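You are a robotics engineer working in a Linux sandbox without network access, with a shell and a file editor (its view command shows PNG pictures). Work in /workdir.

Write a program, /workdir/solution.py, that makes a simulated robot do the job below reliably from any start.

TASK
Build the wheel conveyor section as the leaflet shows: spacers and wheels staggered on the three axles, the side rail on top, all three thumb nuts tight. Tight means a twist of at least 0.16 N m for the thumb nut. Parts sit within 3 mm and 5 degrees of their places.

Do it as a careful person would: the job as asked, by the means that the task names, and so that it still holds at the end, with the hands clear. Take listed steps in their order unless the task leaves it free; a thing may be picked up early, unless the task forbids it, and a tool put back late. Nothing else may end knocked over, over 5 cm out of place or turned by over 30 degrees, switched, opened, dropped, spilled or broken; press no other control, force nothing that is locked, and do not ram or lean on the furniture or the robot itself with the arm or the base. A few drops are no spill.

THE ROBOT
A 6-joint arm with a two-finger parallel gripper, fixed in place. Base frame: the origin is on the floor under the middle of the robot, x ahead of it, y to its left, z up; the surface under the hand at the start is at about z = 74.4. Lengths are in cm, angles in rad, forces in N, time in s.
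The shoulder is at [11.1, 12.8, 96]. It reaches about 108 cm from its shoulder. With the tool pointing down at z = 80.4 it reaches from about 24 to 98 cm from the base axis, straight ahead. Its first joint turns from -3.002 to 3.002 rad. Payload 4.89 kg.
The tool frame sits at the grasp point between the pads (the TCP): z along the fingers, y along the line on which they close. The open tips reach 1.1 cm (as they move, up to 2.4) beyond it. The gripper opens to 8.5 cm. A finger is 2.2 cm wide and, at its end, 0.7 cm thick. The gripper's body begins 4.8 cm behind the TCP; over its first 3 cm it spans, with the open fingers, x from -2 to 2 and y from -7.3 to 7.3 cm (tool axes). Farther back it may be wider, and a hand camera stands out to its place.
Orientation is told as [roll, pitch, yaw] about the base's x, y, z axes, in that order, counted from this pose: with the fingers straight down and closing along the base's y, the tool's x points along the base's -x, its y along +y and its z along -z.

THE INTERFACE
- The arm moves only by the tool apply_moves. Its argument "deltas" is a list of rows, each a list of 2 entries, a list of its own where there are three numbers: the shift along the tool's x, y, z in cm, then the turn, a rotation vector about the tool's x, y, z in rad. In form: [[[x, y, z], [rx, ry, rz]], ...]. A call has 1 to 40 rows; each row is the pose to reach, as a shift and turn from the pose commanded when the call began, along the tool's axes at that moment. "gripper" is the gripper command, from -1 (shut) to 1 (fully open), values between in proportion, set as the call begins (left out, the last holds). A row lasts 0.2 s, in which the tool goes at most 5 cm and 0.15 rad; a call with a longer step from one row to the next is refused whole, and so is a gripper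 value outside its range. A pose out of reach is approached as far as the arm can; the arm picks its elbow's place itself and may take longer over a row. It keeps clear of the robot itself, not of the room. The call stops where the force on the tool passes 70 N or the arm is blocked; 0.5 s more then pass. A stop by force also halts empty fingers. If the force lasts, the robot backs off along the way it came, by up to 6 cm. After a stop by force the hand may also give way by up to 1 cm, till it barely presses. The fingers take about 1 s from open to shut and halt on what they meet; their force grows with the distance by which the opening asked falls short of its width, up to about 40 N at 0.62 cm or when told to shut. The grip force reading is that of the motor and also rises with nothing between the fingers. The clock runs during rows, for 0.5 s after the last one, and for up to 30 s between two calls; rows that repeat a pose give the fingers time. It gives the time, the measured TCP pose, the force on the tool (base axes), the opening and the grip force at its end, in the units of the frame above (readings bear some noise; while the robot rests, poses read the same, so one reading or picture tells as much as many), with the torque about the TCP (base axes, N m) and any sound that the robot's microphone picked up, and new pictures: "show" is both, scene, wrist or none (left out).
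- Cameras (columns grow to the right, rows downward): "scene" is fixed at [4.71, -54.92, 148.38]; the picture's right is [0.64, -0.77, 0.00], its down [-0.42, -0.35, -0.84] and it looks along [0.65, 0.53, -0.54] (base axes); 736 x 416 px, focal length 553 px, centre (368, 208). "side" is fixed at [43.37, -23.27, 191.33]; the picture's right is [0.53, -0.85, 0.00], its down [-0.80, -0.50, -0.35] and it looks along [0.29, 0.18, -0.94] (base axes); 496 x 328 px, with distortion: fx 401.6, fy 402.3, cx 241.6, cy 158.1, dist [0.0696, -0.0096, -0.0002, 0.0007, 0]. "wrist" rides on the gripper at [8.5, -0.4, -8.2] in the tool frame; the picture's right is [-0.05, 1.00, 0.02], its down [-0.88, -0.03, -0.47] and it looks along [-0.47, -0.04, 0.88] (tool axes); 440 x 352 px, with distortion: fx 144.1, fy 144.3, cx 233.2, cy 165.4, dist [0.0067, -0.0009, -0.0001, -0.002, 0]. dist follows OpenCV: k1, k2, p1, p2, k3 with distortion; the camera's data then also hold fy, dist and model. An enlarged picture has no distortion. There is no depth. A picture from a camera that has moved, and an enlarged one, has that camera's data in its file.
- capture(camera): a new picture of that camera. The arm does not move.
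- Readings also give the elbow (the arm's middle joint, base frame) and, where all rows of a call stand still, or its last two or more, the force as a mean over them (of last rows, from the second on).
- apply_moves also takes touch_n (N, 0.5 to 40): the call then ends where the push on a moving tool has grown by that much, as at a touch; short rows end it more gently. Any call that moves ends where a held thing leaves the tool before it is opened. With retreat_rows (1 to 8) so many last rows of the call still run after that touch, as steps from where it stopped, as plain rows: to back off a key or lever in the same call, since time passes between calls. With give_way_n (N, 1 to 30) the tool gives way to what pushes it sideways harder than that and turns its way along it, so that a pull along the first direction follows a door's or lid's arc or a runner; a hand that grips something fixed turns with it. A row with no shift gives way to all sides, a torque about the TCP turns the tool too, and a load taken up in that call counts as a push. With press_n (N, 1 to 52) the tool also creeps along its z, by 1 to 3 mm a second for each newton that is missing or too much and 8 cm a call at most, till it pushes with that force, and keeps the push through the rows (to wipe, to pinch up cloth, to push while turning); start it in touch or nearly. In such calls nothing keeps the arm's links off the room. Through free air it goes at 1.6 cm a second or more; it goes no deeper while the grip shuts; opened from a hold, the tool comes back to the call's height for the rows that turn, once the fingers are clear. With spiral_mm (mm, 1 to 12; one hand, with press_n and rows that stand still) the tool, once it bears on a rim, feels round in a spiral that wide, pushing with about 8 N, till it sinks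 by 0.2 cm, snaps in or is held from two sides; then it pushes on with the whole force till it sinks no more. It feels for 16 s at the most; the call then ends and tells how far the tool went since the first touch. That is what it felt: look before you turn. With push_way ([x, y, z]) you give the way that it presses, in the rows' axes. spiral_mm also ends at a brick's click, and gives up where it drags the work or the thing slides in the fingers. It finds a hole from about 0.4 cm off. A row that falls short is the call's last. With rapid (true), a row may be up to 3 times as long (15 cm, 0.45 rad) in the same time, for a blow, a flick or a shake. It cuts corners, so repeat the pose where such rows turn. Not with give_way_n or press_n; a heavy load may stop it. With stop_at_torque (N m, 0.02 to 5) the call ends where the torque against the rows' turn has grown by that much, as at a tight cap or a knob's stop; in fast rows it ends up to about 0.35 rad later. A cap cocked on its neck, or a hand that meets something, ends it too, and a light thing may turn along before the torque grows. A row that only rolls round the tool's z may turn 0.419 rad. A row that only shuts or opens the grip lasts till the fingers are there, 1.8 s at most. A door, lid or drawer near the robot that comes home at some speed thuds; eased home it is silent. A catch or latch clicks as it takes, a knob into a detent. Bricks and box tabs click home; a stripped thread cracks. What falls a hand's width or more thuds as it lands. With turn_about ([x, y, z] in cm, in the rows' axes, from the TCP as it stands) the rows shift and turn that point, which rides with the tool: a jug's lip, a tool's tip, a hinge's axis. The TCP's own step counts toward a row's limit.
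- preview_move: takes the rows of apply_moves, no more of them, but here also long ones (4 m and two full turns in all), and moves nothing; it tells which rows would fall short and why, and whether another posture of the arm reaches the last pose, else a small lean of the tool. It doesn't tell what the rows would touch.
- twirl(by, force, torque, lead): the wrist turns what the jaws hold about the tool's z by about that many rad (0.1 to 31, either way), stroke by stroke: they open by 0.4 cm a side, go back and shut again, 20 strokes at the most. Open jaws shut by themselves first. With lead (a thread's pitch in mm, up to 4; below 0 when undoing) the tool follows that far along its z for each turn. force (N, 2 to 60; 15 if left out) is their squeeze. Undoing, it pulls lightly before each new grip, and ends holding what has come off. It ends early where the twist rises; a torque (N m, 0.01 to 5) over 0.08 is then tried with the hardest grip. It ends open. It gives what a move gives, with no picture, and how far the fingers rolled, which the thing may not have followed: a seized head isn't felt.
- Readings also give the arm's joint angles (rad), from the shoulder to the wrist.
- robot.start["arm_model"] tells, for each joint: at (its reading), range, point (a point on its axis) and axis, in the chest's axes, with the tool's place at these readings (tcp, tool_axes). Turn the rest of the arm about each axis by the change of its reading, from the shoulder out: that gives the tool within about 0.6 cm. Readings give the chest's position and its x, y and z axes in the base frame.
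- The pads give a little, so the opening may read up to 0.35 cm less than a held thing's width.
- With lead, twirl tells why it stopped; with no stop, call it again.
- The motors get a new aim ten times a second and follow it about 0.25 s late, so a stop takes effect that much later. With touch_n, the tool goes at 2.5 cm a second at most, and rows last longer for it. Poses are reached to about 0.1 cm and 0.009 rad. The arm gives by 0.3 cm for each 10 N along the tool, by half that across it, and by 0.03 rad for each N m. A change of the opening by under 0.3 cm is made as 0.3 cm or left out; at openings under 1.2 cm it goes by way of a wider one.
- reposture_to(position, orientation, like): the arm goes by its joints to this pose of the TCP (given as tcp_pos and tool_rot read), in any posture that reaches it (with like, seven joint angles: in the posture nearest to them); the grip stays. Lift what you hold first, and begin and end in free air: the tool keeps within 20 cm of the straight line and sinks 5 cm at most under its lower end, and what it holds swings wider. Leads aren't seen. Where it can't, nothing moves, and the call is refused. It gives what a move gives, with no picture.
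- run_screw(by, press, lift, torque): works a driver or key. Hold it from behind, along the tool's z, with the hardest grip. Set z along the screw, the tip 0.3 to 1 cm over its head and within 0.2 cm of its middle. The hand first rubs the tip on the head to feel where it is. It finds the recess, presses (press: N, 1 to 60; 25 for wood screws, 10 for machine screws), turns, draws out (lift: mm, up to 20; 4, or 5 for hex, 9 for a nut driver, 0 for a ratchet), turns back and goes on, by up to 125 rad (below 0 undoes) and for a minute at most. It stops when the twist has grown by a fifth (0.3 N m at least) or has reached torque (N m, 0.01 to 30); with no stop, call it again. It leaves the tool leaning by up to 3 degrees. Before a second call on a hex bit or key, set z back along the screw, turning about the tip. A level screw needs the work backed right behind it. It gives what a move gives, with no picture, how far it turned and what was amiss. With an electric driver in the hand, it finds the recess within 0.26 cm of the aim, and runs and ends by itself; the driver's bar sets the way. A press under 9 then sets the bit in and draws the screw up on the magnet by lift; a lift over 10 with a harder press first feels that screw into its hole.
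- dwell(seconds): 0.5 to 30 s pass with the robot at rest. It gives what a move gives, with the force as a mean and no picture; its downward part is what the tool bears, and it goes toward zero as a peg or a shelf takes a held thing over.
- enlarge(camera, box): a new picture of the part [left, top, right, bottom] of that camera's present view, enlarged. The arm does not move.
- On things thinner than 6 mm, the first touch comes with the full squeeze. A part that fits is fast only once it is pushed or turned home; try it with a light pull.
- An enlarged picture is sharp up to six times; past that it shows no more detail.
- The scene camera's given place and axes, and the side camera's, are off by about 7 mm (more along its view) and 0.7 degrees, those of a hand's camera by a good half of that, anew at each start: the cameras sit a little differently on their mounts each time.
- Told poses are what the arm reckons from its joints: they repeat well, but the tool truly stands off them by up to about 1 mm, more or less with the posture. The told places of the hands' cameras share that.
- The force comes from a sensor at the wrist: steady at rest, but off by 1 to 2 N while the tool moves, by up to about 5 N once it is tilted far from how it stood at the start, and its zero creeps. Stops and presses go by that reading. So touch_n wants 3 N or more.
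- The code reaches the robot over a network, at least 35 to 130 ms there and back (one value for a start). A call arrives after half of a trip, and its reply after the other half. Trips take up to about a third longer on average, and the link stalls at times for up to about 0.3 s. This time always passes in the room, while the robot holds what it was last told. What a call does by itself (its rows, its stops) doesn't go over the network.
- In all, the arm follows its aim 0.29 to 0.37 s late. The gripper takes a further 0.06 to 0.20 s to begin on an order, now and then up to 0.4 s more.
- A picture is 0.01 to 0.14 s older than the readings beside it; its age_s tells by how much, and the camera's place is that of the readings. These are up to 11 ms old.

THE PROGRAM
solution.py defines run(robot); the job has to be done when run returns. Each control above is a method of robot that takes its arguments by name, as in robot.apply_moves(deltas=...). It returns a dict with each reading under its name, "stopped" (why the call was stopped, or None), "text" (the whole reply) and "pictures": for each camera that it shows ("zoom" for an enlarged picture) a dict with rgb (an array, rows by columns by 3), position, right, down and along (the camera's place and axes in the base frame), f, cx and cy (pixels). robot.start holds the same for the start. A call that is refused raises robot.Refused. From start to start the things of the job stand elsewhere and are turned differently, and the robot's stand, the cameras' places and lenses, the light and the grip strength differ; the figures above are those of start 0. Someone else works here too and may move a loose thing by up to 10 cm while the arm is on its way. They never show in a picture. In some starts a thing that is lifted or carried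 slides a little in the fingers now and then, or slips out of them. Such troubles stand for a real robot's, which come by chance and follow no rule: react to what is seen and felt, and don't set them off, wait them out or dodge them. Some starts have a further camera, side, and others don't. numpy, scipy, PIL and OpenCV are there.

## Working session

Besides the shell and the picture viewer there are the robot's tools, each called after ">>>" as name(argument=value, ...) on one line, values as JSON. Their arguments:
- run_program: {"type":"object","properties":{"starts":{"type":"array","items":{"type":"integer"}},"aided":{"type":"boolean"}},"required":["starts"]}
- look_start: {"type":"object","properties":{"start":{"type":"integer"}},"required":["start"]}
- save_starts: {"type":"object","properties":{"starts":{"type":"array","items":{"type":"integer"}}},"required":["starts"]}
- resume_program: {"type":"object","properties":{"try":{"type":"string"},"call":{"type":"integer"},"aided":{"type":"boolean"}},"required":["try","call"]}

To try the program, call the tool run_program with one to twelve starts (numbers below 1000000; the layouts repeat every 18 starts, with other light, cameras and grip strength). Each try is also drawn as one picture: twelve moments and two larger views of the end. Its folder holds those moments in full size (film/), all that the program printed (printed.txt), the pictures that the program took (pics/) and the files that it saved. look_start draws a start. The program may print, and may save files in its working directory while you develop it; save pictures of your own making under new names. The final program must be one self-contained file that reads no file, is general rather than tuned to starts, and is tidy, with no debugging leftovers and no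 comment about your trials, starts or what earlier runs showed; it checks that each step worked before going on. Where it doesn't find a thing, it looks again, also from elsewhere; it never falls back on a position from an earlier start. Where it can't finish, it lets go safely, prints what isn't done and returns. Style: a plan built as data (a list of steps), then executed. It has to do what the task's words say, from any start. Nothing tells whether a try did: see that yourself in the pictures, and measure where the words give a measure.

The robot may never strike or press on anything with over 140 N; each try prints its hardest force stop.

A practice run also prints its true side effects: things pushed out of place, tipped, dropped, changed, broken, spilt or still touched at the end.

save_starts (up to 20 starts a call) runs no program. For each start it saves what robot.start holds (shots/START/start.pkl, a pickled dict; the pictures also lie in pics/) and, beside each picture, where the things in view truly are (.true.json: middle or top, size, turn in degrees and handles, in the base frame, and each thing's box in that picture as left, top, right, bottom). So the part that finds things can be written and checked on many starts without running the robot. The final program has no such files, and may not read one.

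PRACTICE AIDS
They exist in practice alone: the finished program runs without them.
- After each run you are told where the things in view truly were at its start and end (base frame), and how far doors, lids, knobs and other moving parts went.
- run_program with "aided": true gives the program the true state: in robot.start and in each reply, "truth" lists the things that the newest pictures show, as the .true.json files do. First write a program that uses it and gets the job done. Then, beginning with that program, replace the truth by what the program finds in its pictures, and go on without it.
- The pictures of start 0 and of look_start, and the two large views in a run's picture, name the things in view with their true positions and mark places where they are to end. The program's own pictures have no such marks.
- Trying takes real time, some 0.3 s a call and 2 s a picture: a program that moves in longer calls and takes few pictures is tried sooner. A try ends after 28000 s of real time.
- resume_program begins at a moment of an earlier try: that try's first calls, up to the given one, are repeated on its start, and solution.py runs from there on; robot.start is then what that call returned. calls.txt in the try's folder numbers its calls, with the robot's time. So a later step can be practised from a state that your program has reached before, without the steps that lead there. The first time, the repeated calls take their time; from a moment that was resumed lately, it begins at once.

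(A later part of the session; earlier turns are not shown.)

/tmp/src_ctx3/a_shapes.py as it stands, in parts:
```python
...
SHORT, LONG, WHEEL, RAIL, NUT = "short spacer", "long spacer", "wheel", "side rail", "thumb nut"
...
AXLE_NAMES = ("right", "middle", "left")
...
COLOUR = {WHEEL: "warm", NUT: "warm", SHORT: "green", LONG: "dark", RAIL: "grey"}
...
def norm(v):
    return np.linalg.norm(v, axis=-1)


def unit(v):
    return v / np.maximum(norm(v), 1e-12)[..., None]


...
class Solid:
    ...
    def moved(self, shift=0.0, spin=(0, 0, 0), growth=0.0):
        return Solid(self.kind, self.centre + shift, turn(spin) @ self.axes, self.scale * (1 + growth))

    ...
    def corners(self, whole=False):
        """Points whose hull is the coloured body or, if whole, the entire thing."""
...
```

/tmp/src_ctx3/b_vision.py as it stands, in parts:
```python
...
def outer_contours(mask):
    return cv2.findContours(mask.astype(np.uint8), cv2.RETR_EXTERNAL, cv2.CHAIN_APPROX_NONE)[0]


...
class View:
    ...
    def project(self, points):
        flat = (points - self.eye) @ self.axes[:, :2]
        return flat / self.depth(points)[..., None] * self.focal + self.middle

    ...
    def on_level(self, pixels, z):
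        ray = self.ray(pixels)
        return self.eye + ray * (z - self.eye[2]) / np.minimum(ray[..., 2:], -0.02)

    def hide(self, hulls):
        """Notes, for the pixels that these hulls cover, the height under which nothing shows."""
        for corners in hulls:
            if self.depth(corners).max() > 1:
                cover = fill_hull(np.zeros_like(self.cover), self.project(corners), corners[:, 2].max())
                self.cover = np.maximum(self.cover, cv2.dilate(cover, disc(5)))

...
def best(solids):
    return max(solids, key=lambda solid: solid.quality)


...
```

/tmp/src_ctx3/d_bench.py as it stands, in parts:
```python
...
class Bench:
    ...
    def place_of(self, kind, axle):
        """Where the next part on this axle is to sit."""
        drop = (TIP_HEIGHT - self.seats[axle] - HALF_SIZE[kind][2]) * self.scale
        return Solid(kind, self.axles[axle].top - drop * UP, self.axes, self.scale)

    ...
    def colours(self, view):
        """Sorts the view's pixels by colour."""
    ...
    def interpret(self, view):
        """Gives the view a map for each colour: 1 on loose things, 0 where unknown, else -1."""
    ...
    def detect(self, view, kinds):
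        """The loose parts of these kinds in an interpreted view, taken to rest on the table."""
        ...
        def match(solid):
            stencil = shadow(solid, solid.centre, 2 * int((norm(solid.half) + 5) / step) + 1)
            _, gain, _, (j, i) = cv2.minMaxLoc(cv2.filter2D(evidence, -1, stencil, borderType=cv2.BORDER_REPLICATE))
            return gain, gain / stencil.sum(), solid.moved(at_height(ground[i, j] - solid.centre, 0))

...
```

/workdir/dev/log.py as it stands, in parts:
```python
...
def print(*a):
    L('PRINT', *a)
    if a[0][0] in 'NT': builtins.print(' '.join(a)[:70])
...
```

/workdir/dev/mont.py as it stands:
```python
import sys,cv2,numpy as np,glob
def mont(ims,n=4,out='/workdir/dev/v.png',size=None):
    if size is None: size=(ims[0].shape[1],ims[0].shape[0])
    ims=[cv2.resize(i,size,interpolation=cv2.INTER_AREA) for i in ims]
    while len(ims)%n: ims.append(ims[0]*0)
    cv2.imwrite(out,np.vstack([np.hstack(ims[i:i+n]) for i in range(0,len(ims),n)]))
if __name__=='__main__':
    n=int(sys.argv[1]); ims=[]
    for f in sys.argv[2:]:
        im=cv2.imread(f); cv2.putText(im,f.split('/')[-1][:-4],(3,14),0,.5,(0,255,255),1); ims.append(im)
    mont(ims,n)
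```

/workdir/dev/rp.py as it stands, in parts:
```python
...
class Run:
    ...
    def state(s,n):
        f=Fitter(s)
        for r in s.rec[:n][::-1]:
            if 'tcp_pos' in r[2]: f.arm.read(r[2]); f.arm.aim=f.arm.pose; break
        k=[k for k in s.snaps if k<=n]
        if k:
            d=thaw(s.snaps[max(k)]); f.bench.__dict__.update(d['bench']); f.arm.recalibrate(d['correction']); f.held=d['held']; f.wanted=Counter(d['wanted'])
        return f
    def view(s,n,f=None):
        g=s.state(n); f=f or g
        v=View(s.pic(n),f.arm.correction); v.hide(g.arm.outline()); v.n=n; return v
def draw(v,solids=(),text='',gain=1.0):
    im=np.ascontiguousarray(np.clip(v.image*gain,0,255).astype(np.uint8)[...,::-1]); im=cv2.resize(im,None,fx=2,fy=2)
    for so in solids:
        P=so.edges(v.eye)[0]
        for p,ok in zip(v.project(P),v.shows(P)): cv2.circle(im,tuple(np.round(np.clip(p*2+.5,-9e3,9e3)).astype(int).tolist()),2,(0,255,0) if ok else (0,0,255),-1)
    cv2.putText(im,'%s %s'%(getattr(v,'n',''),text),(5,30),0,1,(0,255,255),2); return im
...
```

```bash
cd /workdir && for s in 47 48 39 36 43 42 46; do d=runs/019_start$s; echo "== $d $(tail -1 $d/log.txt)"; grep -E "PRINT|on_axle.*None|study|DROP" $d/log.txt | grep -v "injected" | sed -E 's/(put|set) a [a-z ]+ on the [a-z]+ axle( \(layer .\))?: //' | cut -c1-150 | head -19; done
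```

```text
== runs/019_start47 [805 p242 t1874] END real 1275 cpu 63
[223 p114 t307] DROP wheel [-4.48 -6.21 19.72]
[249 p124 t357]    study [ 53.26 -56.04  73.86] <wheel [ 53.53 -56.33  74.51] ax[ 0.15 -0.14  0.98] s1.054 q0.96>
[303 p134 t457] DROP long spacer [ -3.39 -11.67  14.32]
[317 p137 t481] PRINT the fingers didn't close on the long spacer
[330 p141 t504] PRINT the long spacer has to be put down and taken another way
[346 p144 t542] PRINT stopped in row 16: the held thing left the tool
[419 p168 t684] DROP wheel [-3.4   5.44 21.82]
[558 p195 t936] DROP side rail [10.53 -6.34 23.5 ]
[583 p204 t986]    study [ 57.02 -55.39  76.56] <side rail [ 56.32 -53.9   76.45] ax[ 0.02 -0.23  0.97] s1.054 q0.55>
[586 p205 t1000] PRINT put the side rail on top: something is in the way of the side rail
[703 p225 t1530] DROP thumb nut [17.49 -3.04 22.25]
[729 p235 t1579]    study [ 72.9  -45.65  74.46] <thumb nut [ 73.04 -45.91  74.42] ax[-0.25  0.8   0.55] s1.054 q0.93>
[805 p242 t1874] PRINT The conveyor section is built and its thumb nuts are tight.
== runs/019_start48 [459 p159 t679] END real 509 cpu 43
[123 p95 t114] PRINT the short spacer is no longer where it was
[230 p117 t292] DROP wheel [13.44 -9.21 11.51]
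[335 p136 t466] PRINT the fingers didn't close on the wheel
[407 p151 t591] DROP long spacer [-18.49   3.74  14.13]
[442 p158 t651] DROP short spacer [-4.75  0.29 22.19]
[449 p159 t660] PRINT no short spacer lies where it can be taken
[450 p159 t662] PRINT no short spacer lies where it can be taken
[451 p159 t664] PRINT no short spacer lies where it can be taken
[452 p159 t665] PRINT no short spacer lies where it can be taken
[453 p159 t667] PRINT no short spacer lies where it can be taken
[454 p159 t669] PRINT no short spacer lies where it can be taken
[455 p159 t670] PRINT no short spacer lies where it can be taken
[456 p159 t672] PRINT no short spacer lies where it can be taken
[457 p159 t674] PRINT no short spacer lies where it can be taken
[459 p159 t679] PRINT Not done: put a short spacer on the middle axle (layer 5); put a long spacer on the left axle (layer 5); put the side rail on to
== runs/019_start39 [687 p214 t1339] END real 920 cpu 57
[276 p109 t417] DROP long spacer [-0.16  1.2  23.01]
[423 p145 t686] DROP short spacer [-7.22  0.65 22.22]
[449 p155 t735]    study [ 59.34 -35.74  74.49] <short spacer [ 59.37 -35.67  74.52] ax[-0.44  0.9   0.01] s0.946 q0.81>
[459 p157 t759] PRINT stopped in row 14: the held thing left the tool
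[494 p164 t822] DROP long spacer [ 3.02 15.39 10.26]
[519 p173 t874]    study [58.06 -7.17 74.49] <long spacer [57.81 -6.91 74.57] ax[-0.85 -0.53  0.01] s0.946 q0.84>
[569 p183 t968] DROP thumb nut [-2.33 -4.92 20.86]
[622 p192 t1195] DROP thumb nut [ 4.94  0.96 22.15]
[648 p202 t1245]    study [ 65.13 -15.81  75.39] <thumb nut [ 65.66 -16.    74.9 ] ax[-0.39  0.75  0.54] s0.946 q0.95>
[655 p204 t1261] PRINT the fingers didn't close on the thumb nut
[678 p214 t1311]    study [ 65.06 -16.    75.39] <thumb nut [ 65.62 -16.03  74.91] ax[-0.38  0.74  0.55] s0.946 q0.91>
[678 p214 t1311] PRINT no thumb nut lies where it can be taken
[679 p214 t1317] PRINT no thumb nut lies where it can be taken
[680 p214 t1319] PRINT no thumb nut lies where it can be taken
[681 p214 t1321] PRINT no thumb nut lies where it can be taken
[682 p214 t1324] PRINT no thumb nut lies where it can be taken
[683 p214 t1326] PRINT no thumb nut lies where it can be taken
[684 p214 t1328] PRINT no thumb nut lies where it can be taken
[685 p214 t1331] PRINT no thumb nut lies where it can be taken
== runs/019_start36 [1036 p601 t1394] END real 1097 cpu 191
[148 p83 t187] DROP short spacer [-4.29 -2.11 22.04]
[192 p105 t258] PRINT the fingers didn't close on the short spacer
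[243 p116 t357] DROP wheel [-4.55  1.29 21.95]
[268 p125 t407]    study [65.25 14.67 75.09] <wheel [65.27 14.54 75.18] ax[ 0. -0.  1.] s0.980 q0.98>
[422 p155 t689] DROP wheel [-4.32 -2.45 21.83]
[610 p292 t899] PRINT no wheel lies where it can be taken
[791 p425 t1106] PRINT no wheel lies where it can be taken
[972 p558 t1313] PRINT no wheel lies where it can be taken
== runs/019_start43 [1035 p601 t1395] END real 1222 cpu 194
[93 p69 t95] PRINT the short spacer is no longer where it was
[158 p83 t214] DROP wheel [-3.81 -2.75 22.02]
[354 p127 t563] DROP wheel [ 6.2   3.21 21.84]
[380 p137 t612]    study [52.94 -8.4  74.32] <wheel [53.34 -7.3  73.79] ax[-0.93  0.35  0.09] s0.950 q0.23>
[389 p141 t636]    study [52.94 -8.4  74.62] <thumb nut [52.88 -8.15 74.19] ax[ 0.41 -0.63  0.65] s0.950 q0.94>
[581 p270 t860] PRINT no wheel lies where it can be taken
[759 p400 t1072] PRINT no wheel lies where it can be taken
[937 p530 t1286] PRINT no wheel lies where it can be taken
== runs/019_start42 [1208 p601 t1977] END real 1400 cpu 137
[240 p106 t326] DROP wheel [ 7.72  7.2  18.34]
[376 p133 t569] DROP wheel [-2.14 -3.27 21.99]
[401 p142 t619]    study [97.2   2.84 91.57] <wheel [97.13  2.58 90.88] ax[ 0.9  -0.26  0.34] s0.948 q0.22>
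[455 p156 t724] DROP short spacer [-12.06  -0.39  21.88]
[480 p165 t773]    study [94.83 -0.03 78.07] <short spacer [96.12 -1.21 75.62] ax[ 0.17 -0.99  0.02] s0.948 q0.88>
[488 p167 t791] PRINT the short spacer has to be put down and taken another way
[605 p188 t1147] DROP thumb nut [ 8.65  4.56 20.67]
[821 p324 t1536] PRINT no thumb nut lies where it can be taken
[999 p454 t1730] PRINT no thumb nut lies where it can be taken
[1177 p584 t1928] PRINT no thumb nut lies where it can be taken
== runs/019_start46 [1263 p601 t2034] END real 1440 cpu 122
[113 p82 t113] DROP short spacer [-2.76  4.84 20.57]
[400 p140 t595] DROP wheel [ 6.2  -3.76 21.83]
[425 p149 t644]    study [72.96 42.13 74.92] <wheel [73.05 42.02 75.07] ax[-0.  0.  1.] s0.962 q0.95>
[530 p167 t830] DROP long spacer [-4.69 -0.11 22.96]
[555 p176 t879]    study [55.56 33.52 75.52] <long spacer [55.85 34.56 76.25] ax[0.29 0.84 0.46] s0.962 q0.48>
[571 p183 t908] PRINT the long spacer has to be put down and taken another way
[618 p190 t997] DROP side rail [ 9.21 -2.17 22.03]
[653 p197 t1064] PRINT the fingers didn't close on the thumb nut
[735 p212 t1493] DROP thumb nut [ 2.44  0.83 22.  ]
[918 p344 t1686] PRINT no thumb nut lies where it can be taken
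[1097 p475 t1874] PRINT no thumb nut lies where it can be taken
```

```bash
cd /workdir && for s in 37 38 40 41 44; do d=runs/019_start$s; echo "== $d $(tail -1 $d/log.txt)"; grep -E "PRINT|on_axle.*None|study|DROP" $d/log.txt | grep -v "injected" | sed -E 's/(put|set) a [a-z ]+ on the [a-z]+ axle( \(layer .\))?: //' | cut -c1-130 | head -16; done
```

```text
== runs/019_start37 [659 p201 t1588] END real 1090 cpu 44
[117 p86 t111] DROP short spacer [-17.44   2.56  19.06]
[170 p98 t215] DROP short spacer [-1.98  0.1  23.62]
[352 p137 t533] DROP wheel [-4.06  2.56 23.21]
[377 p146 t581]    study [52.47  0.48 74.35] <wheel [52.59  0.58 74.25] ax[ 0. -0.  1.] s1.060 q0.91>
[458 p164 t731] DROP side rail [ 8.76 -4.64 23.76]
[590 p185 t1293] DROP thumb nut [ 3.17 -0.16 25.16]
[615 p194 t1340]    study [68.14  9.17 92.35] <thumb nut [67.44  8.93 91.67] ax[0.   0.01 1.  ] s1.060 q0.86>
[659 p201 t1588] PRINT The conveyor section is built and its thumb nuts are tight.
== runs/019_start38 [797 p243 t1905] END real 1307 cpu 62
[206 p104 t281] DROP wheel [-4.06 -2.36 23.15]
[240 p117 t354]    study [68.69 61.26 74.94] <wheel [68.66 61.08 75.04] ax[ 0. -0.  1.] s1.006 q0.98>
[348 p139 t549] DROP long spacer [ 5.19  9.07 17.57]
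[363 p142 t574] PRINT the long spacer has to be put down and taken another way
[422 p153 t693] PRINT the fingers didn't close on the wheel
[435 p156 t718] DROP wheel [-4.8  -0.89 23.31]
[569 p188 t971] DROP side rail [11.85 -2.67 23.7 ]
[594 p197 t1022]    study [25.92 70.33 76.14] <side rail [25.26 68.92 74.85] ax[ 0.01 -0.    1.  ] s1.006 q0.40>
[678 p220 t1338] DROP thumb nut [ 2.8   3.78 23.76]
[747 p235 t1638] PRINT the thumb nut has to be put down and taken another way
[797 p243 t1905] PRINT The conveyor section is built and its thumb nuts are tight.
== runs/019_start40 [691 p199 t1628] END real 1144 cpu 42
[120 p76 t135] DROP long spacer [-0.16  6.52 19.88]
[153 p83 t195] PRINT the fingers didn't close on the short spacer
[203 p94 t282] DROP wheel [-4.92  0.55 23.25]
[228 p103 t331]    study [43.22 -0.63 84.57] <long spacer [43.04  0.32 83.63] ax[ 0.41 -0.66  0.63] s0.979 q0.36>
[417 p143 t664] DROP short spacer [ 1.28  4.12 22.28]
[442 p152 t712]    study [ 36.02 -10.33  74.67] <short spacer [ 35.88 -10.24  74.35] ax[0.   0.01 1.  ] s0.979 q0.97>
[559 p173 t1079] DROP thumb nut [ 4.88  0.43 23.64]
[584 p182 t1126]    study [54.98  8.89 91.47] <thumb nut [55.63  8.99 90.65] ax[ 0. -0.  1.] s0.979 q0.86>
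[635 p191 t1378] DROP thumb nut [17.65  5.99 17.74]
[691 p199 t1628] PRINT The conveyor section is built and its thumb nuts are tight.
== runs/019_start41 [690 p212 t1528] END real 1101 cpu 44
[217 p118 t264] DROP wheel [ 8.3   4.91 22.02]
[306 p137 t421] DROP long spacer [ 0.1  -1.29 23.1 ]
[322 p141 t443] PRINT the long spacer has to be put down and taken another way
[348 p151 t499]    study [71.65 15.03 75.92] <long spacer [71.15 15.15 74.46] ax[ 0.99 -0.11 -0.  ] s0.959 q0.85>
[436 p169 t659] DROP long spacer [-11.77   0.61  23.25]
[539 p188 t833] DROP thumb nut [-5.99  8.67 17.15]
[593 p197 t1070] DROP thumb nut [-2.77 -8.23 17.2 ]
[690 p212 t1528] PRINT The conveyor section is built and its thumb nuts are tight.
== runs/019_start44 [712 p204 t1671] END real 1186 cpu 40
[285 p115 t405] DROP long spacer [-1.21 11.14 12.21]
[318 p122 t464] PRINT stopped in row 1: the held thing left the tool
[368 p133 t559] DROP wheel [17.87 -1.12 20.3 ]
[529 p163 t1012] DROP thumb nut [ 0.48  6.08 23.55]
[544 p166 t1035] PRINT the thumb nut has to be put down and taken another way
[577 p177 t1090]   on_axle (10, None)
[577 p177 t1090] PRINT the thumb nut is not on the axle
[644 p192 t1382] PRINT the thumb nut has to be put down and taken another way
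[645 p192 t1386] PRINT stopped in row 19: the held thing left the tool
[660 p196 t1412] DROP thumb nut [-1.96  6.67 21.74]
[712 p204 t1671] PRINT The conveyor section is built and its thumb nuts are tight.
```

```bash
cd /workdir && awk '/^\[33[0-9] /,/^\[56[0-9] /' runs/019_start47/log.txt | grep -E "STEP|on_axle|PRINT|DROP|stop |choose|heard" | sed 's/the force on the tool changed b.\?//' | cut -c1-150; cd dev; cat > t7.py <<'E'
from rp import *
import re
r=Run('019_start47'); ims=[]
for l in open(r.dir+'/log.txt'):
    m=re.match(r'\[(\d+).*STEP put a (.*) on the (\w+)',l)
    if m: kind,ax=m[2],AXLE_NAMES.index(m[3])
    m=re.match(r'\[(\d+).*on_axle \(\d+, \(array\(\[(.*)\]\), (.*)\)\)',l)
    if m and 419<=int(m[1])<550 and ax==2:
        n=int(m[1]); f=r.state(n); v=r.view(n); v.hide([o.corners() for o in f.bench.mounted])
        ims.append(draw(v,[f.bench.place_of(kind,ax).moved(np.array(m[2].split(','),float))],m[3],1.2))
mont(ims,2,size=(700,560))
E
python3 t7.py
```

```text
[330 p141 t504] PRINT put a long spacer on the middle axle (layer 3): the long spacer has to be put down and taken another way
[332 p141 t514]    stop stopped in row 18: [48.59, -29.91, 75.77] [-0.9, -0.6, 0.3] 4.0
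[337 p142 t522]   choose (<long spacer [ 48.47 -29.82  74.1 ] ax[0.69 0.72 0.  ] s1.054 q0.99>, 'yaw 1.56 tilt 0.64', 3.5)
[346 p144 t542]    stop stopped in row 16: the held thing left the tool; t [45.1, -48.59, 95.13] [-2.1, -1.9, -0.1] 0.0
[346 p144 t542]     ['heard: thud']
[346 p144 t542] PRINT put a long spacer on the middle axle (layer 3): stopped in row 16: the held thing left the tool
[376 p158 t596]   choose (<long spacer [ 24.53 -48.38  74.1 ] ax[0.97 0.24 0.  ] s1.054 q0.75>, 'yaw 1.00 tilt 0.64', 3.5)
[393 p162 t634]   on_axle (3, (array([ 0.04,  0.01, -0.19]), 0.84))
[393 p162 t634] STEP put a long spacer on the left axle (layer 3)
[393 p162 t634]   choose (<long spacer [ 16.3  -56.04  75.17] ax[0. 0. 1.] s1.054 q0.94>, 'yaw 0.00 tilt 0.00', 3.5)
[410 p166 t667]   on_axle (3, (array([-0.01, -0.06, -0.13]), 0.81))
[410 p166 t667] STEP put a wheel on the right axle (layer 4)
[410 p166 t667]   choose (<wheel [ 36.7  -38.98  74.01] ax[0. 0. 1.] s1.054 q0.84>, 'yaw 0.00 tilt 0.00', 6.7)
[419 p168 t684] DROP wheel [-3.4   5.44 21.82]
[420 p168 t685]     ['heard: thud']
[421 p168 t687] PRINT put a wheel on the right axle (layer 4): injected drop
[426 p169 t693]   choose (<wheel [ 31.5  -48.59  74.01] ax[0. 0. 1.] s1.054 q0.93>, 'yaw 0.00 tilt 0.00', 6.7)
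[440 p172 t718]    stop stopped in row 12: [39.49, -62.55, 92.82] [-1.2, -1.3, 0.4] 5.04
[442 p172 t721]    stop stopped in row 5:  [39.53, -62.53, 93.09] [-1.5, -0.6, -1.0] 5.04
[443 p172 t723]    stop stopped in row 7:  [39.43, -62.39, 93.16] [-0.5, -1.4, -0.8] 5.04
[445 p172 t726]    stop stopped in row 5:  [39.5, -62.41, 93.1] [-1.9, -1.3, -0.5] 5.04
[446 p172 t728]    stop stopped in row 7:  [39.38, -62.52, 93.07] [0.2, -0.3, -1.3] 5.04
[453 p173 t739]   on_axle (3, (array([ 0.01, -0.03, -0.11]), 0.88))
[453 p173 t739] STEP put a wheel on the middle axle (layer 4)
[453 p173 t739]   choose (<wheel [ 21.81 -87.74  74.01] ax[0. 0. 1.] s1.054 q0.94>, 'yaw 0.52 tilt 0.00', 6.7)
[471 p177 t773]   on_axle (3, (array([ 0.01, -0.06, -0.1 ]), 0.89))
[471 p177 t773] STEP put a wheel on the left axle (layer 4)
[471 p177 t773]   choose (<wheel [ 74.38 -14.84  74.01] ax[0. 0. 1.] s1.054 q0.81>, 'yaw 0.00 tilt 0.00', 6.7)
[490 p181 t809]   on_axle (3, (array([-0.01, -0.03, -0.07]), 0.88))
[490 p181 t809] STEP put a long spacer on the right axle (layer 5)
[490 p181 t809]   choose (<long spacer [ 10.85 -71.56  75.17] ax[0. 0. 1.] s1.054 q0.97>, 'yaw 0.00 tilt 0.00', 3.5)
[507 p185 t842]   on_axle (3, (array([ 0.03, -0.06, -0.19]), 0.81))
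[507 p185 t842] STEP put a short spacer on the middle axle (layer 5)
[507 p185 t842]   choose (<short spacer [  9.55 -67.47  73.9 ] ax[0. 0. 1.] s1.054 q0.99>, 'yaw 0.00 tilt 0.00', 3.5)
[519 p188 t865]    stop stopped in row 12: [45.01, -56.69, 93.27] [-0.8, -0.9, 0.3] 1.76
[521 p188 t868]    stop stopped in row 4:  [45.03, -56.66, 93.56] [-0.8, -0.5, -0.3] 1.76
[522 p188 t870]    stop stopped in row 7:  [44.9, -56.58, 93.59] [0.0, -0.6, -0.2] 1.76
[524 p188 t872]    stop stopped in row 5:  [45.0, -56.61, 93.58] [-0.9, -1.0, 0.3] 1.76
[525 p188 t874]    stop stopped in row 7:  [44.84, -56.69, 93.57] [0.2, 0.7, 0.0] 1.76
[532 p189 t884]   on_axle (3, (array([ 0.01, -0.01, -0.12]), 0.85))
[532 p189 t884] STEP put a long spacer on the left axle (layer 5)
[532 p189 t884]   choose (<long spacer [ -0.02 -65.49  75.16] ax[0. 0. 1.] s1.054 q0.97>, 'yaw 0.00 tilt 0.00', 3.5)
[549 p193 t917]   on_axle (3, (array([ 0.02, -0.03, -0.08]), 0.84))
[549 p193 t917] STEP put the side rail on top
[549 p193 t917]   choose (<side rail [ 64.66 -51.21  73.8 ] ax[0. 0. 1.] s1.054 q1.00>, 'yaw -1.30 tilt 0.00', 4.8)
[558 p195 t936] DROP side rail [10.53 -6.34 23.5 ]
[560 p195 t939] PRINT put the side rail on top: injected drop
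```

View /workdir/dev/v.png

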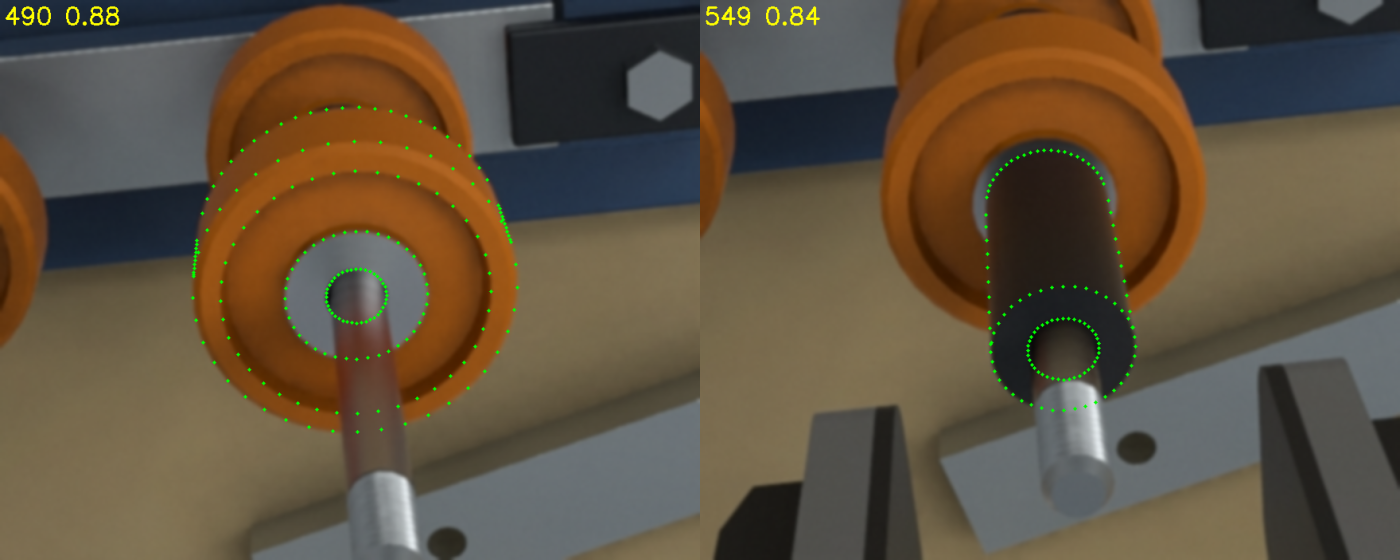

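```bash
cd /workdir && awk '/^\[56[0-9] /,/^\[62[0-9] /' runs/019_start47/log.txt | sed 's/the force on the tool changed b.\?//' | cut -c1-150 | head -30; cd dev; cat > t8.py <<'E'
from rp import *
ims=[]
def add(name,n):
    r=Run(name); n=max(c for c in r.calls if c<=n); v=r.view(n); ims.append(draw(v,[],name[-2:],1.2))
for n in (577,581,592,610): add('019_start47',n)
add('019_start48',449)
for n in (652,672,676): add('019_start39',n)
add('019_start42',613)
mont(ims,3,size=(600,480))
E
python3 t8.py
```

```text
[560 p195 t939] PRINT put the side rail on top: injected drop
[565 p196 t945]   glance ({'side rail': 1}, [])
[574 p200 t964]    search_near side rail [ 57.02 -55.39  76.56]
[583 p204 t986]    study [ 57.02 -55.39  76.56] <side rail [ 56.32 -53.9   76.45] ax[ 0.02 -0.23  0.97] s1.054 q0.55>
[583 p204 t986]   choose (<side rail [ 56.32 -53.9   76.45] ax[ 0.02 -0.23  0.97] s1.054 q0.80>, 'yaw -0.40 tilt 0.07', 4.8)
[586 p205 t1000]   refit <side rail [ 56.   -53.22  76.45] ax[ 0.02 -0.23  0.97] s1.054 q0.85>
[586 p205 t1000] PRINT put the side rail on top: something is in the way of the side rail
[587 p205 t1002]   choose (<side rail [ 56.   -53.22  76.45] ax[ 0.02 -0.23  0.97] s1.054 q0.85>, 'yaw -0.37 tilt 0.64', 4.8)
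[590 p206 t1006]   refit <side rail [ 55.98 -53.12  76.45] ax[ 0.02 -0.23  0.97] s1.054 q0.88>
[592 p207 t1011]   refit <side rail [ 55.96 -53.12  76.45] ax[ 0.02 -0.23  0.97] s1.054 q0.81>
[595 p207 t1015]   take (<side rail [0.09 0.   2.15] ax[ 0.41 -0.   -0.91] s1.063 q0.00>, 3.17)
[596 p207 t1021]     ['heard: thud']
[597 p208 t1021]    grip q 1.00 1.00 [ 0.    0.01 -0.08] [ 0.    0.01 -0.08]
[597 p208 t1021]   check_grip (<side rail [0.09 0.01 2.07] ax[ 0.41 -0.   -0.91] s1.063 q0.00>, 3.17, 'yaw 1.57 tilt 0.42')
[599 p208 t1026]   feel_down (1, array([0., 0., 0.]), array([-0.  ,  0.02, -2.39]), array([-0.8, -0.6, -3. ]))
[599 p208 t1026]   stroke 2.718962010718251
[604 p209 t1035]   on_axle (3, (array([-0.04, -0.03, -0.1 ]), 0.8))
[604 p209 t1035] STEP set a thumb nut on the right axle
[604 p209 t1035]   choose (<thumb nut [ 27.83 -83.98  74.16] ax[0. 0. 1.] s1.054 q1.00>, 'yaw 0.00 tilt 0.00', 4.5)
[607 p210 t1041]   refit <thumb nut [ 27.83 -83.94  74.16] ax[0. 0. 1.] s1.054 q0.96>
[609 p211 t1045]   refit <thumb nut [ 27.85 -83.94  74.16] ax[0. 0. 1.] s1.054 q0.96>
[612 p211 t1049]   take (<thumb nut [0.03 0.   1.69] ax[ 0. -0. -1.] s1.045 q0.00>, 2.83)
[614 p212 t1053]    grip q 0.94 0.95 [ 0.    0.01 -0.08] [-0.07  0.01 -0.01]
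[614 p212 t1053]   check_grip (<thumb nut [0.03 0.01 1.61] ax[-0.02 -0.   -1.  ] s1.045 q0.00>, 2.83, 'yaw -0.00 tilt 0.00')
[616 p212 t1057]   feel_down (1, array([0., 0., 0.]), array([-0.  ,  0.06, -0.5 ]), array([-0.5, -0.9, -0.9]))
[620 p213 t1061]   on_axle (3, (array([ 0.04, -0.04,  0.79]), 0.92))
```

View /workdir/dev/v.png

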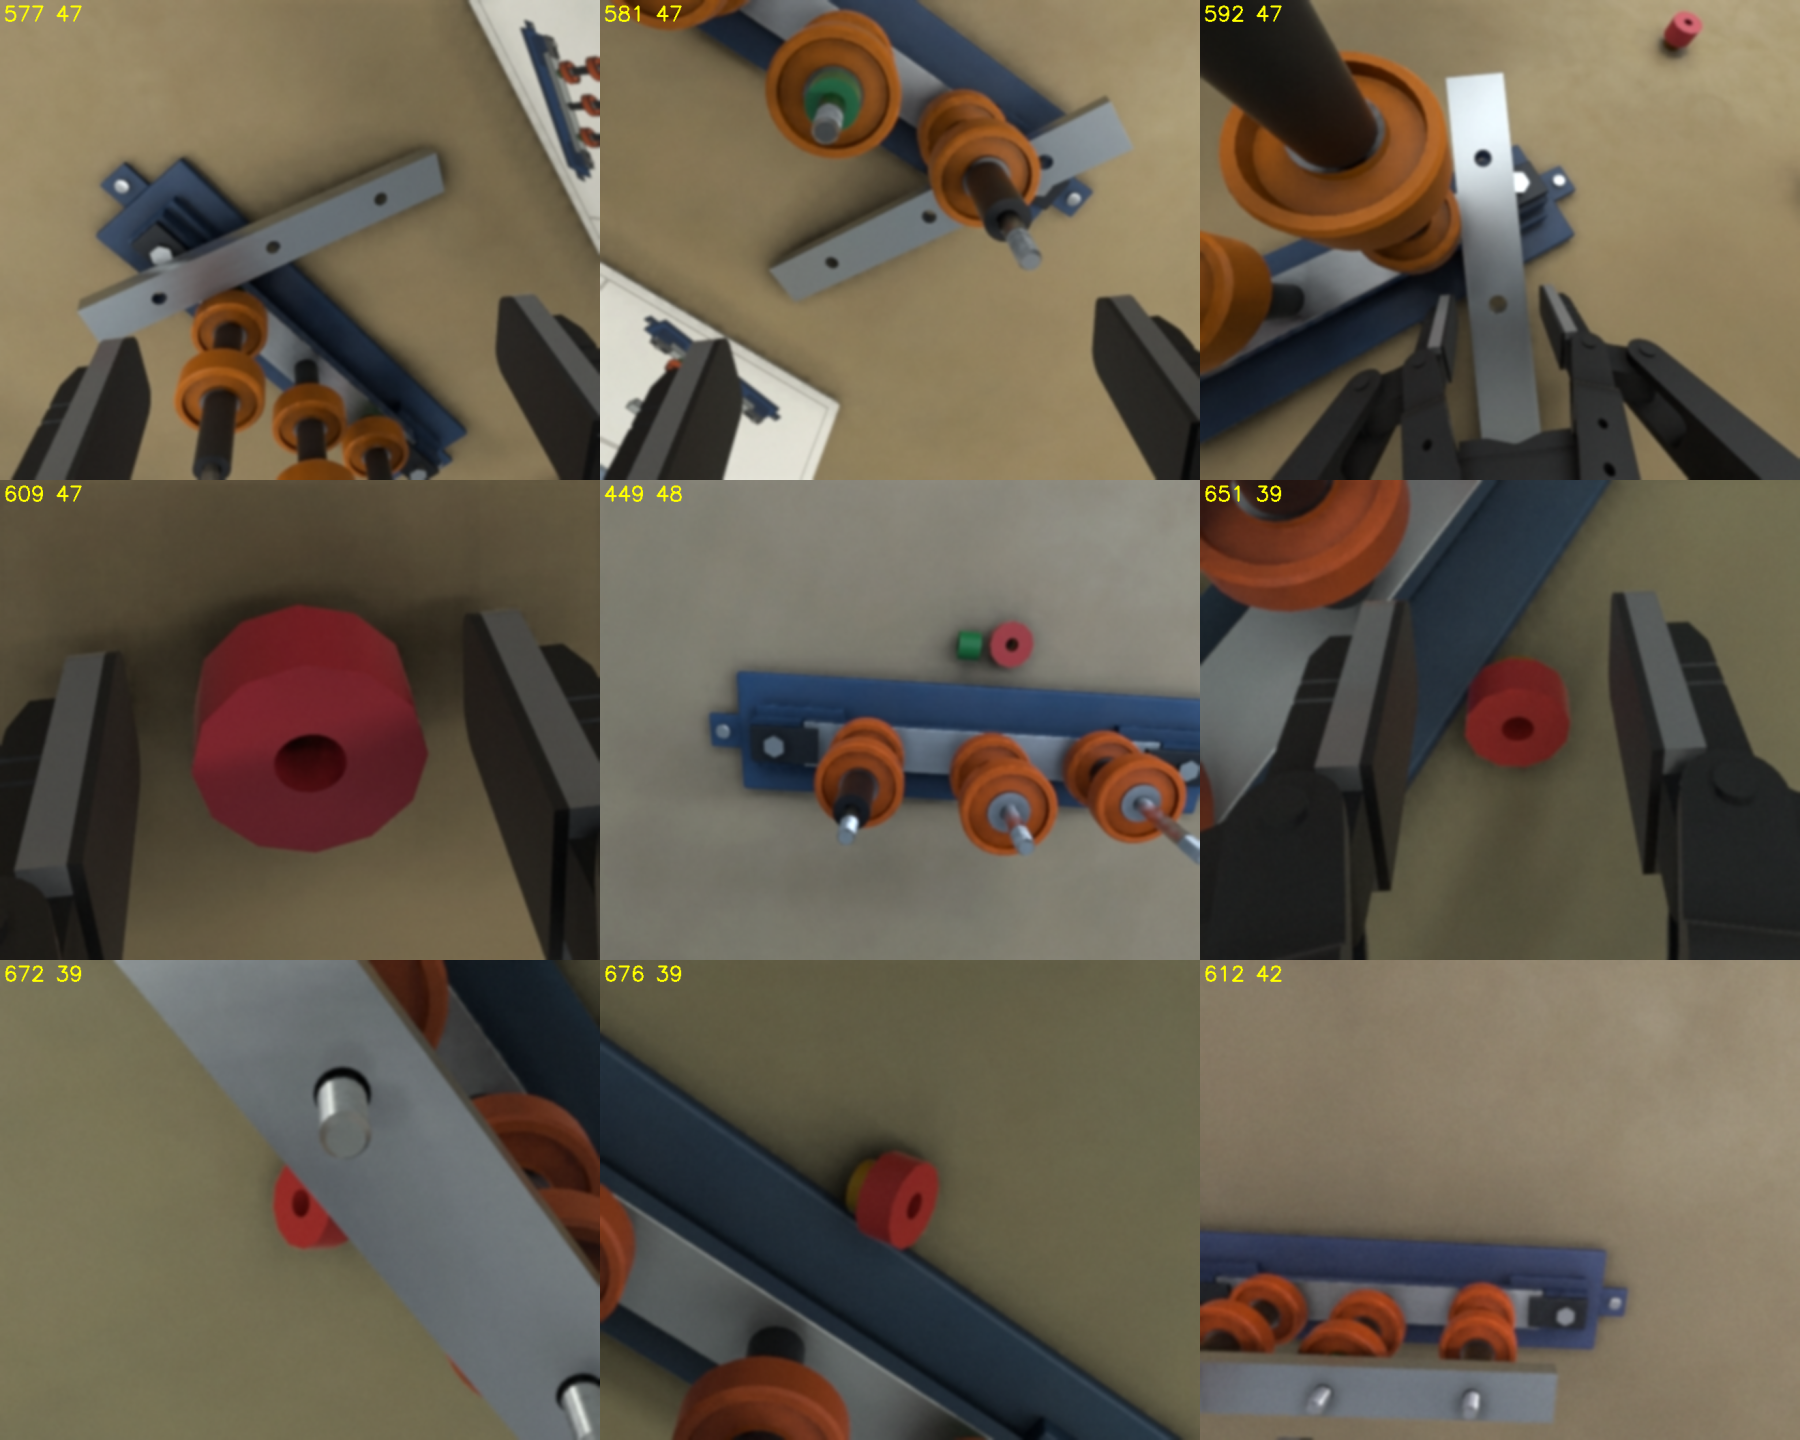

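```bash
cd /workdir/dev; ls ../runs/019_start42/film | tail -4; cat > t9.py <<'E'
from rp import *
ims=[]
for name,a,b,colour in (('019_start42',612,821,'warm'),('019_start36',428,610,'warm')):
    r=Run(name); seen=[]
    for n in [c for c in r.calls if a<=c<=b]:
        f=r.state(n); v=f.bench.interpret(r.view(n,f))
        for c in outer_contours(v.masks[colour]>0):
            sh=v.on_level(c[:,0],f.bench.table+1); p=sh.mean(0); area=cv2.contourArea(sh[:,:2].astype(np.float32))
            if area>1.5 and unit(v.eye-p)[2]>.45 and all(norm(p-o.centre)>4 for o in f.bench.loose if COLOUR[o.kind]==colour):
                print(name,n,p,round(area,1))
                if all(norm(p-q)>6 for q in seen): seen.append(p); im=draw(v,[],name[-2:]); cv2.drawContours(im,[c*2],-1,(0,255,0),2); ims.append(im)
mont(ims[:8],4,size=(440,352))
E
python3 t9.py | awk 'NR<40'
```

```text
08_937s.png
09_1245s.png
10_1608s.png
11_1978s.png
019_start42 630 [43.59 43.15 75.67] 4.9
019_start42 658 [124.74  26.22  75.67] 4.2
019_start42 659 [124.73  26.24  75.67] 3.8
019_start42 665 [44.1  43.38 75.67] 4.7
019_start42 666 [44.13 43.37 75.67] 4.7
019_start42 672 [43.4  43.22 75.67] 2.9
019_start42 673 [43.75 43.07 75.67] 2.4
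019_start42 675 [43.37 43.19 75.67] 2.9
019_start42 676 [43.69 43.01 75.67] 2.4
019_start42 694 [107.24  -2.17  75.67] 2.3
019_start42 694 [106.97   1.96  75.67] 2.5
019_start42 697 [126.57  -9.19  75.67] 5.3
019_start42 697 [107.23  -2.21  75.67] 2.4
019_start42 697 [106.99   1.94  75.67] 2.5
019_start42 697 [106.74   6.11  75.67] 2.4
019_start42 698 [126.54  -9.18  75.67] 5.3
019_start42 708 [43.42 42.94 75.67] 5.6
019_start42 709 [43.4  42.92 75.67] 5.6
019_start42 735 [43.4  43.95 75.67] 3.1
019_start42 738 [43.38 43.96 75.67] 3.1
019_start42 789 [ 61.13 -29.    75.67] 8.1
019_start42 794 [92.82  8.34 75.67] 60.4
019_start42 802 [91.67  8.41 75.67] 18.3
019_start36 434 [ 99.34 -19.22  75.39] 1.5
019_start36 446 [100.9  -20.68  75.39] 7.8
019_start36 447 [101.01 -20.99  75.39] 11.8
019_start36 449 [101.53 -20.86  75.39] 4.5
019_start36 450 [101.28 -21.43  75.39] 7.3
019_start36 451 [101.08 -20.98  75.39] 12.5
019_start36 455 [100.99 -20.34  75.39] 11.6
019_start36 458 [ 99.3  -19.12  75.39] 1.6
019_start36 482 [101.04 -20.39  75.39] 12.8
019_start36 483 [101.44 -21.78  75.39] 3.5
019_start36 485 [101.06 -20.38  75.39] 12.5
019_start36 486 [101.44 -21.73  75.39] 3.9
019_start36 490 [129.41  11.14  75.39] 4.2
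019_start36 491 [128.94  11.38  75.39] 1.8
019_start36 506 [102.52 -20.91  75.39] 15.4
019_start36 508 [102.37 -20.68  75.39] 15.2
```

View /workdir/dev/v.png

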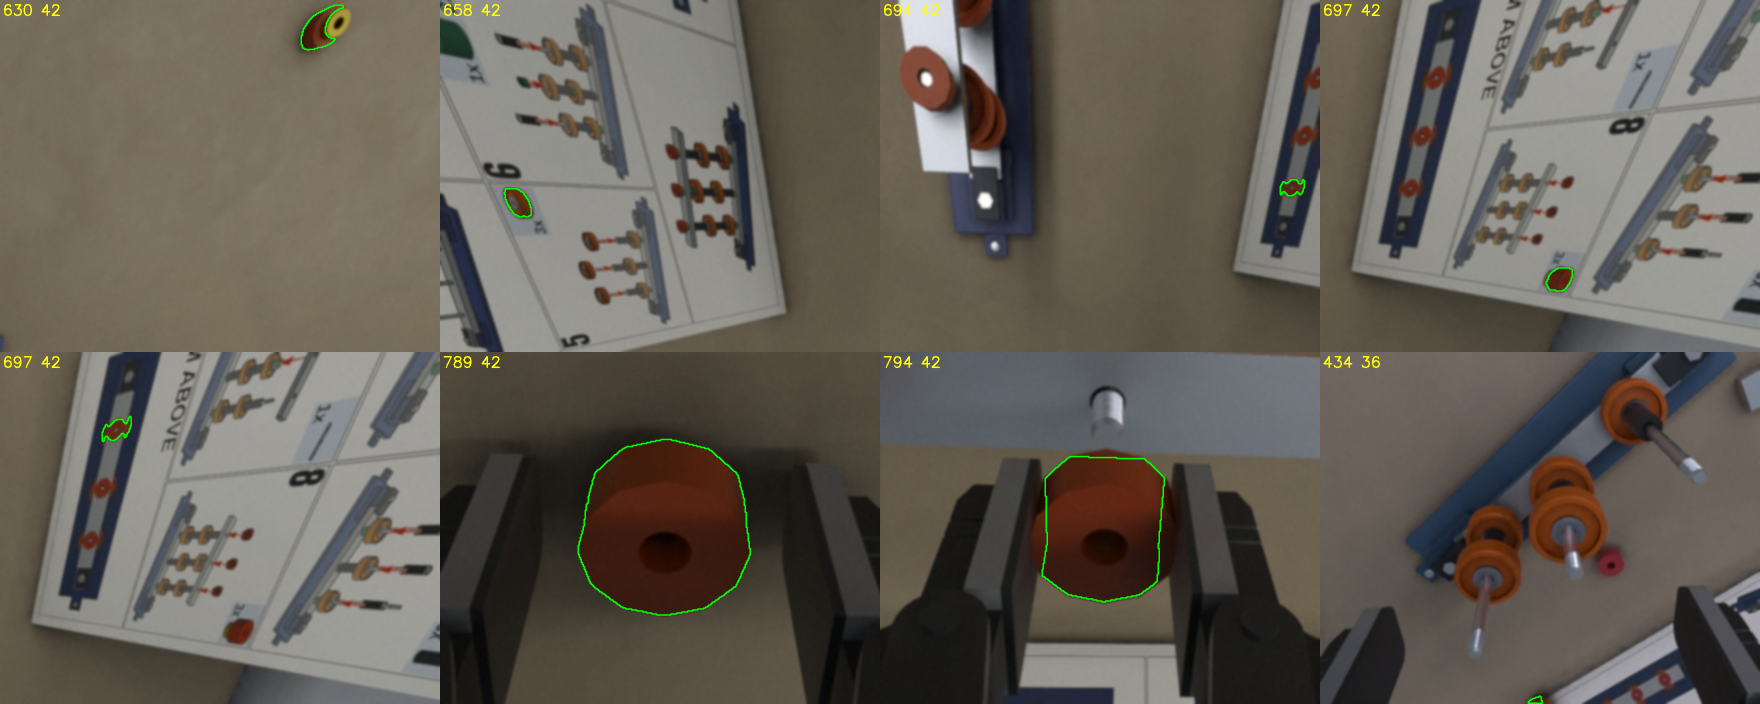

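```bash
cd /workdir; grep -h find_leaflet runs/019_*/log.txt runs/016_*/log.txt | cut -c1-130; cd dev; cat > t10.py <<'E'
from rp import *
import rp
r=Run('019_start42'); ims=[]
_fit=rp.fit
def fit2(*a,**k):
    x=_fit(*a,**k)
    if norm(x.centre[:2]-[43.5,43])<5: print('   fit',x); last.append(x)
    return x
rp.fit=fit2
for n in (630,665,666,708,709):
    last=[]
    f=r.state(n); v=f.bench.interpret(r.view(n,f)); print(n,f.bench.detect(v,(NUT,)))
    p=v.project(np.array([43.5,43,75.6]))*2; x,y=np.clip(p.astype(int),110,[770,594])
    ims.append(draw(v,[best(last)] if last else [],'',1.4)[y-110:y+110,x-110:x+110])
for n in r.calls[3:6]:
    f=r.state(n); v=r.view(n,f); ims.append(draw(v)); 
    if n==r.calls[3]: c=f.bench.colours(v); ims.append(np.dstack([c[k] for k in ('dark','table','warm')]).astype(np.uint8)*255); print(f.bench.tints)
mont(ims,5,size=(380,340))
E
python3 t10.py
```

```text
[14 p4 t32]   find_leaflet (2, [(array([ -1.37, -24.71,   0.  ]), 44.35995522178833)])
[14 p4 t30]   find_leaflet (2, [(array([  4.63, -26.01,   0.  ]), 44.19684932598754)])
[14 p4 t32]   find_leaflet (2, [(array([-12.63, -24.44,   0.  ]), 41.493941604089166)])
[14 p4 t32]   find_leaflet (2, [(array([ 13.  , -20.79,   0.  ]), 46.74180177560749)])
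[14 p4 t30]   find_leaflet (2, [(array([  9.12, -23.54,   0.  ]), 43.316371396697555)])
[14 p4 t32]   find_leaflet (2, [(array([ -7.25, -22.9 ,   0.  ]), 47.238656832733525)])
[14 p4 t33]   find_leaflet (2, [(array([  3.38, -25.65,   0.  ]), 46.25380662720122)])
[14 p4 t31]   find_leaflet (2, [(array([  0.63, -23.35,   0.  ]), 42.09402244971056)])
[14 p4 t30]   find_leaflet (2, [(array([  5.37, -27.9 ,   0.  ]), 44.34358341970926)])
[14 p4 t30]   find_leaflet (2, [(array([ -4.12, -24.93,   0.  ]), 41.76004482948273)])
[14 p4 t32]   find_leaflet (2, [(array([ -7.  , -22.59,   0.  ]), 40.255917192123356)])
[14 p4 t29]   find_leaflet (2, [(array([  8.25, -29.68,   0.  ]), 43.012789088146825)])
[14 p4 t30]   find_leaflet (2, [(array([-12.5 , -24.86,   0.  ]), 41.29304402098607)])
[14 p4 t30]   find_leaflet (2, [(array([  9.37, -23.8 ,   0.  ]), 44.33096488571773)])
[14 p4 t32]   find_leaflet (2, [(array([  6.5 , -28.66,   0.  ]), 47.096350113651724)])
[14 p4 t30]   find_leaflet (2, [(array([ -4.62, -24.67,   0.  ]), 44.75643255289927)])
[14 p4 t32]   find_leaflet (2, [(array([ -6.87, -22.77,   0.  ]), 40.00347234328456)])
[14 p4 t31]   find_leaflet (2, [(array([  8.5 , -29.34,   0.  ]), 43.01192824630076)])
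[14 p4 t32]   find_leaflet (2, [(array([  8.62, -25.62,   0.  ]), 39.78053655443143)])
[14 p4 t32]   find_leaflet (2, [(array([ -1.25, -29.92,   0.  ]), 44.182816927734656)])
[14 p4 t32]   find_leaflet (2, [(array([  0.13, -28.74,   0.  ]), 40.75012252656115)])
[14 p4 t32]   find_leaflet (2, [(array([-12.5 , -22.06,   0.  ]), 45.556336898592114)])
[14 p4 t31]   find_leaflet (2, [(array([ -9.37, -21.8 ,   0.  ]), 45.28533134384311)])
630 []
665 []
666 []
708 []
709 []
{'table': array([ 0.09, -0.18], dtype=float32), 'blue': array([-0.09,  0.28], dtype=float32), 'grey': array([-0.02,  0.05], dtype=float32)}
```

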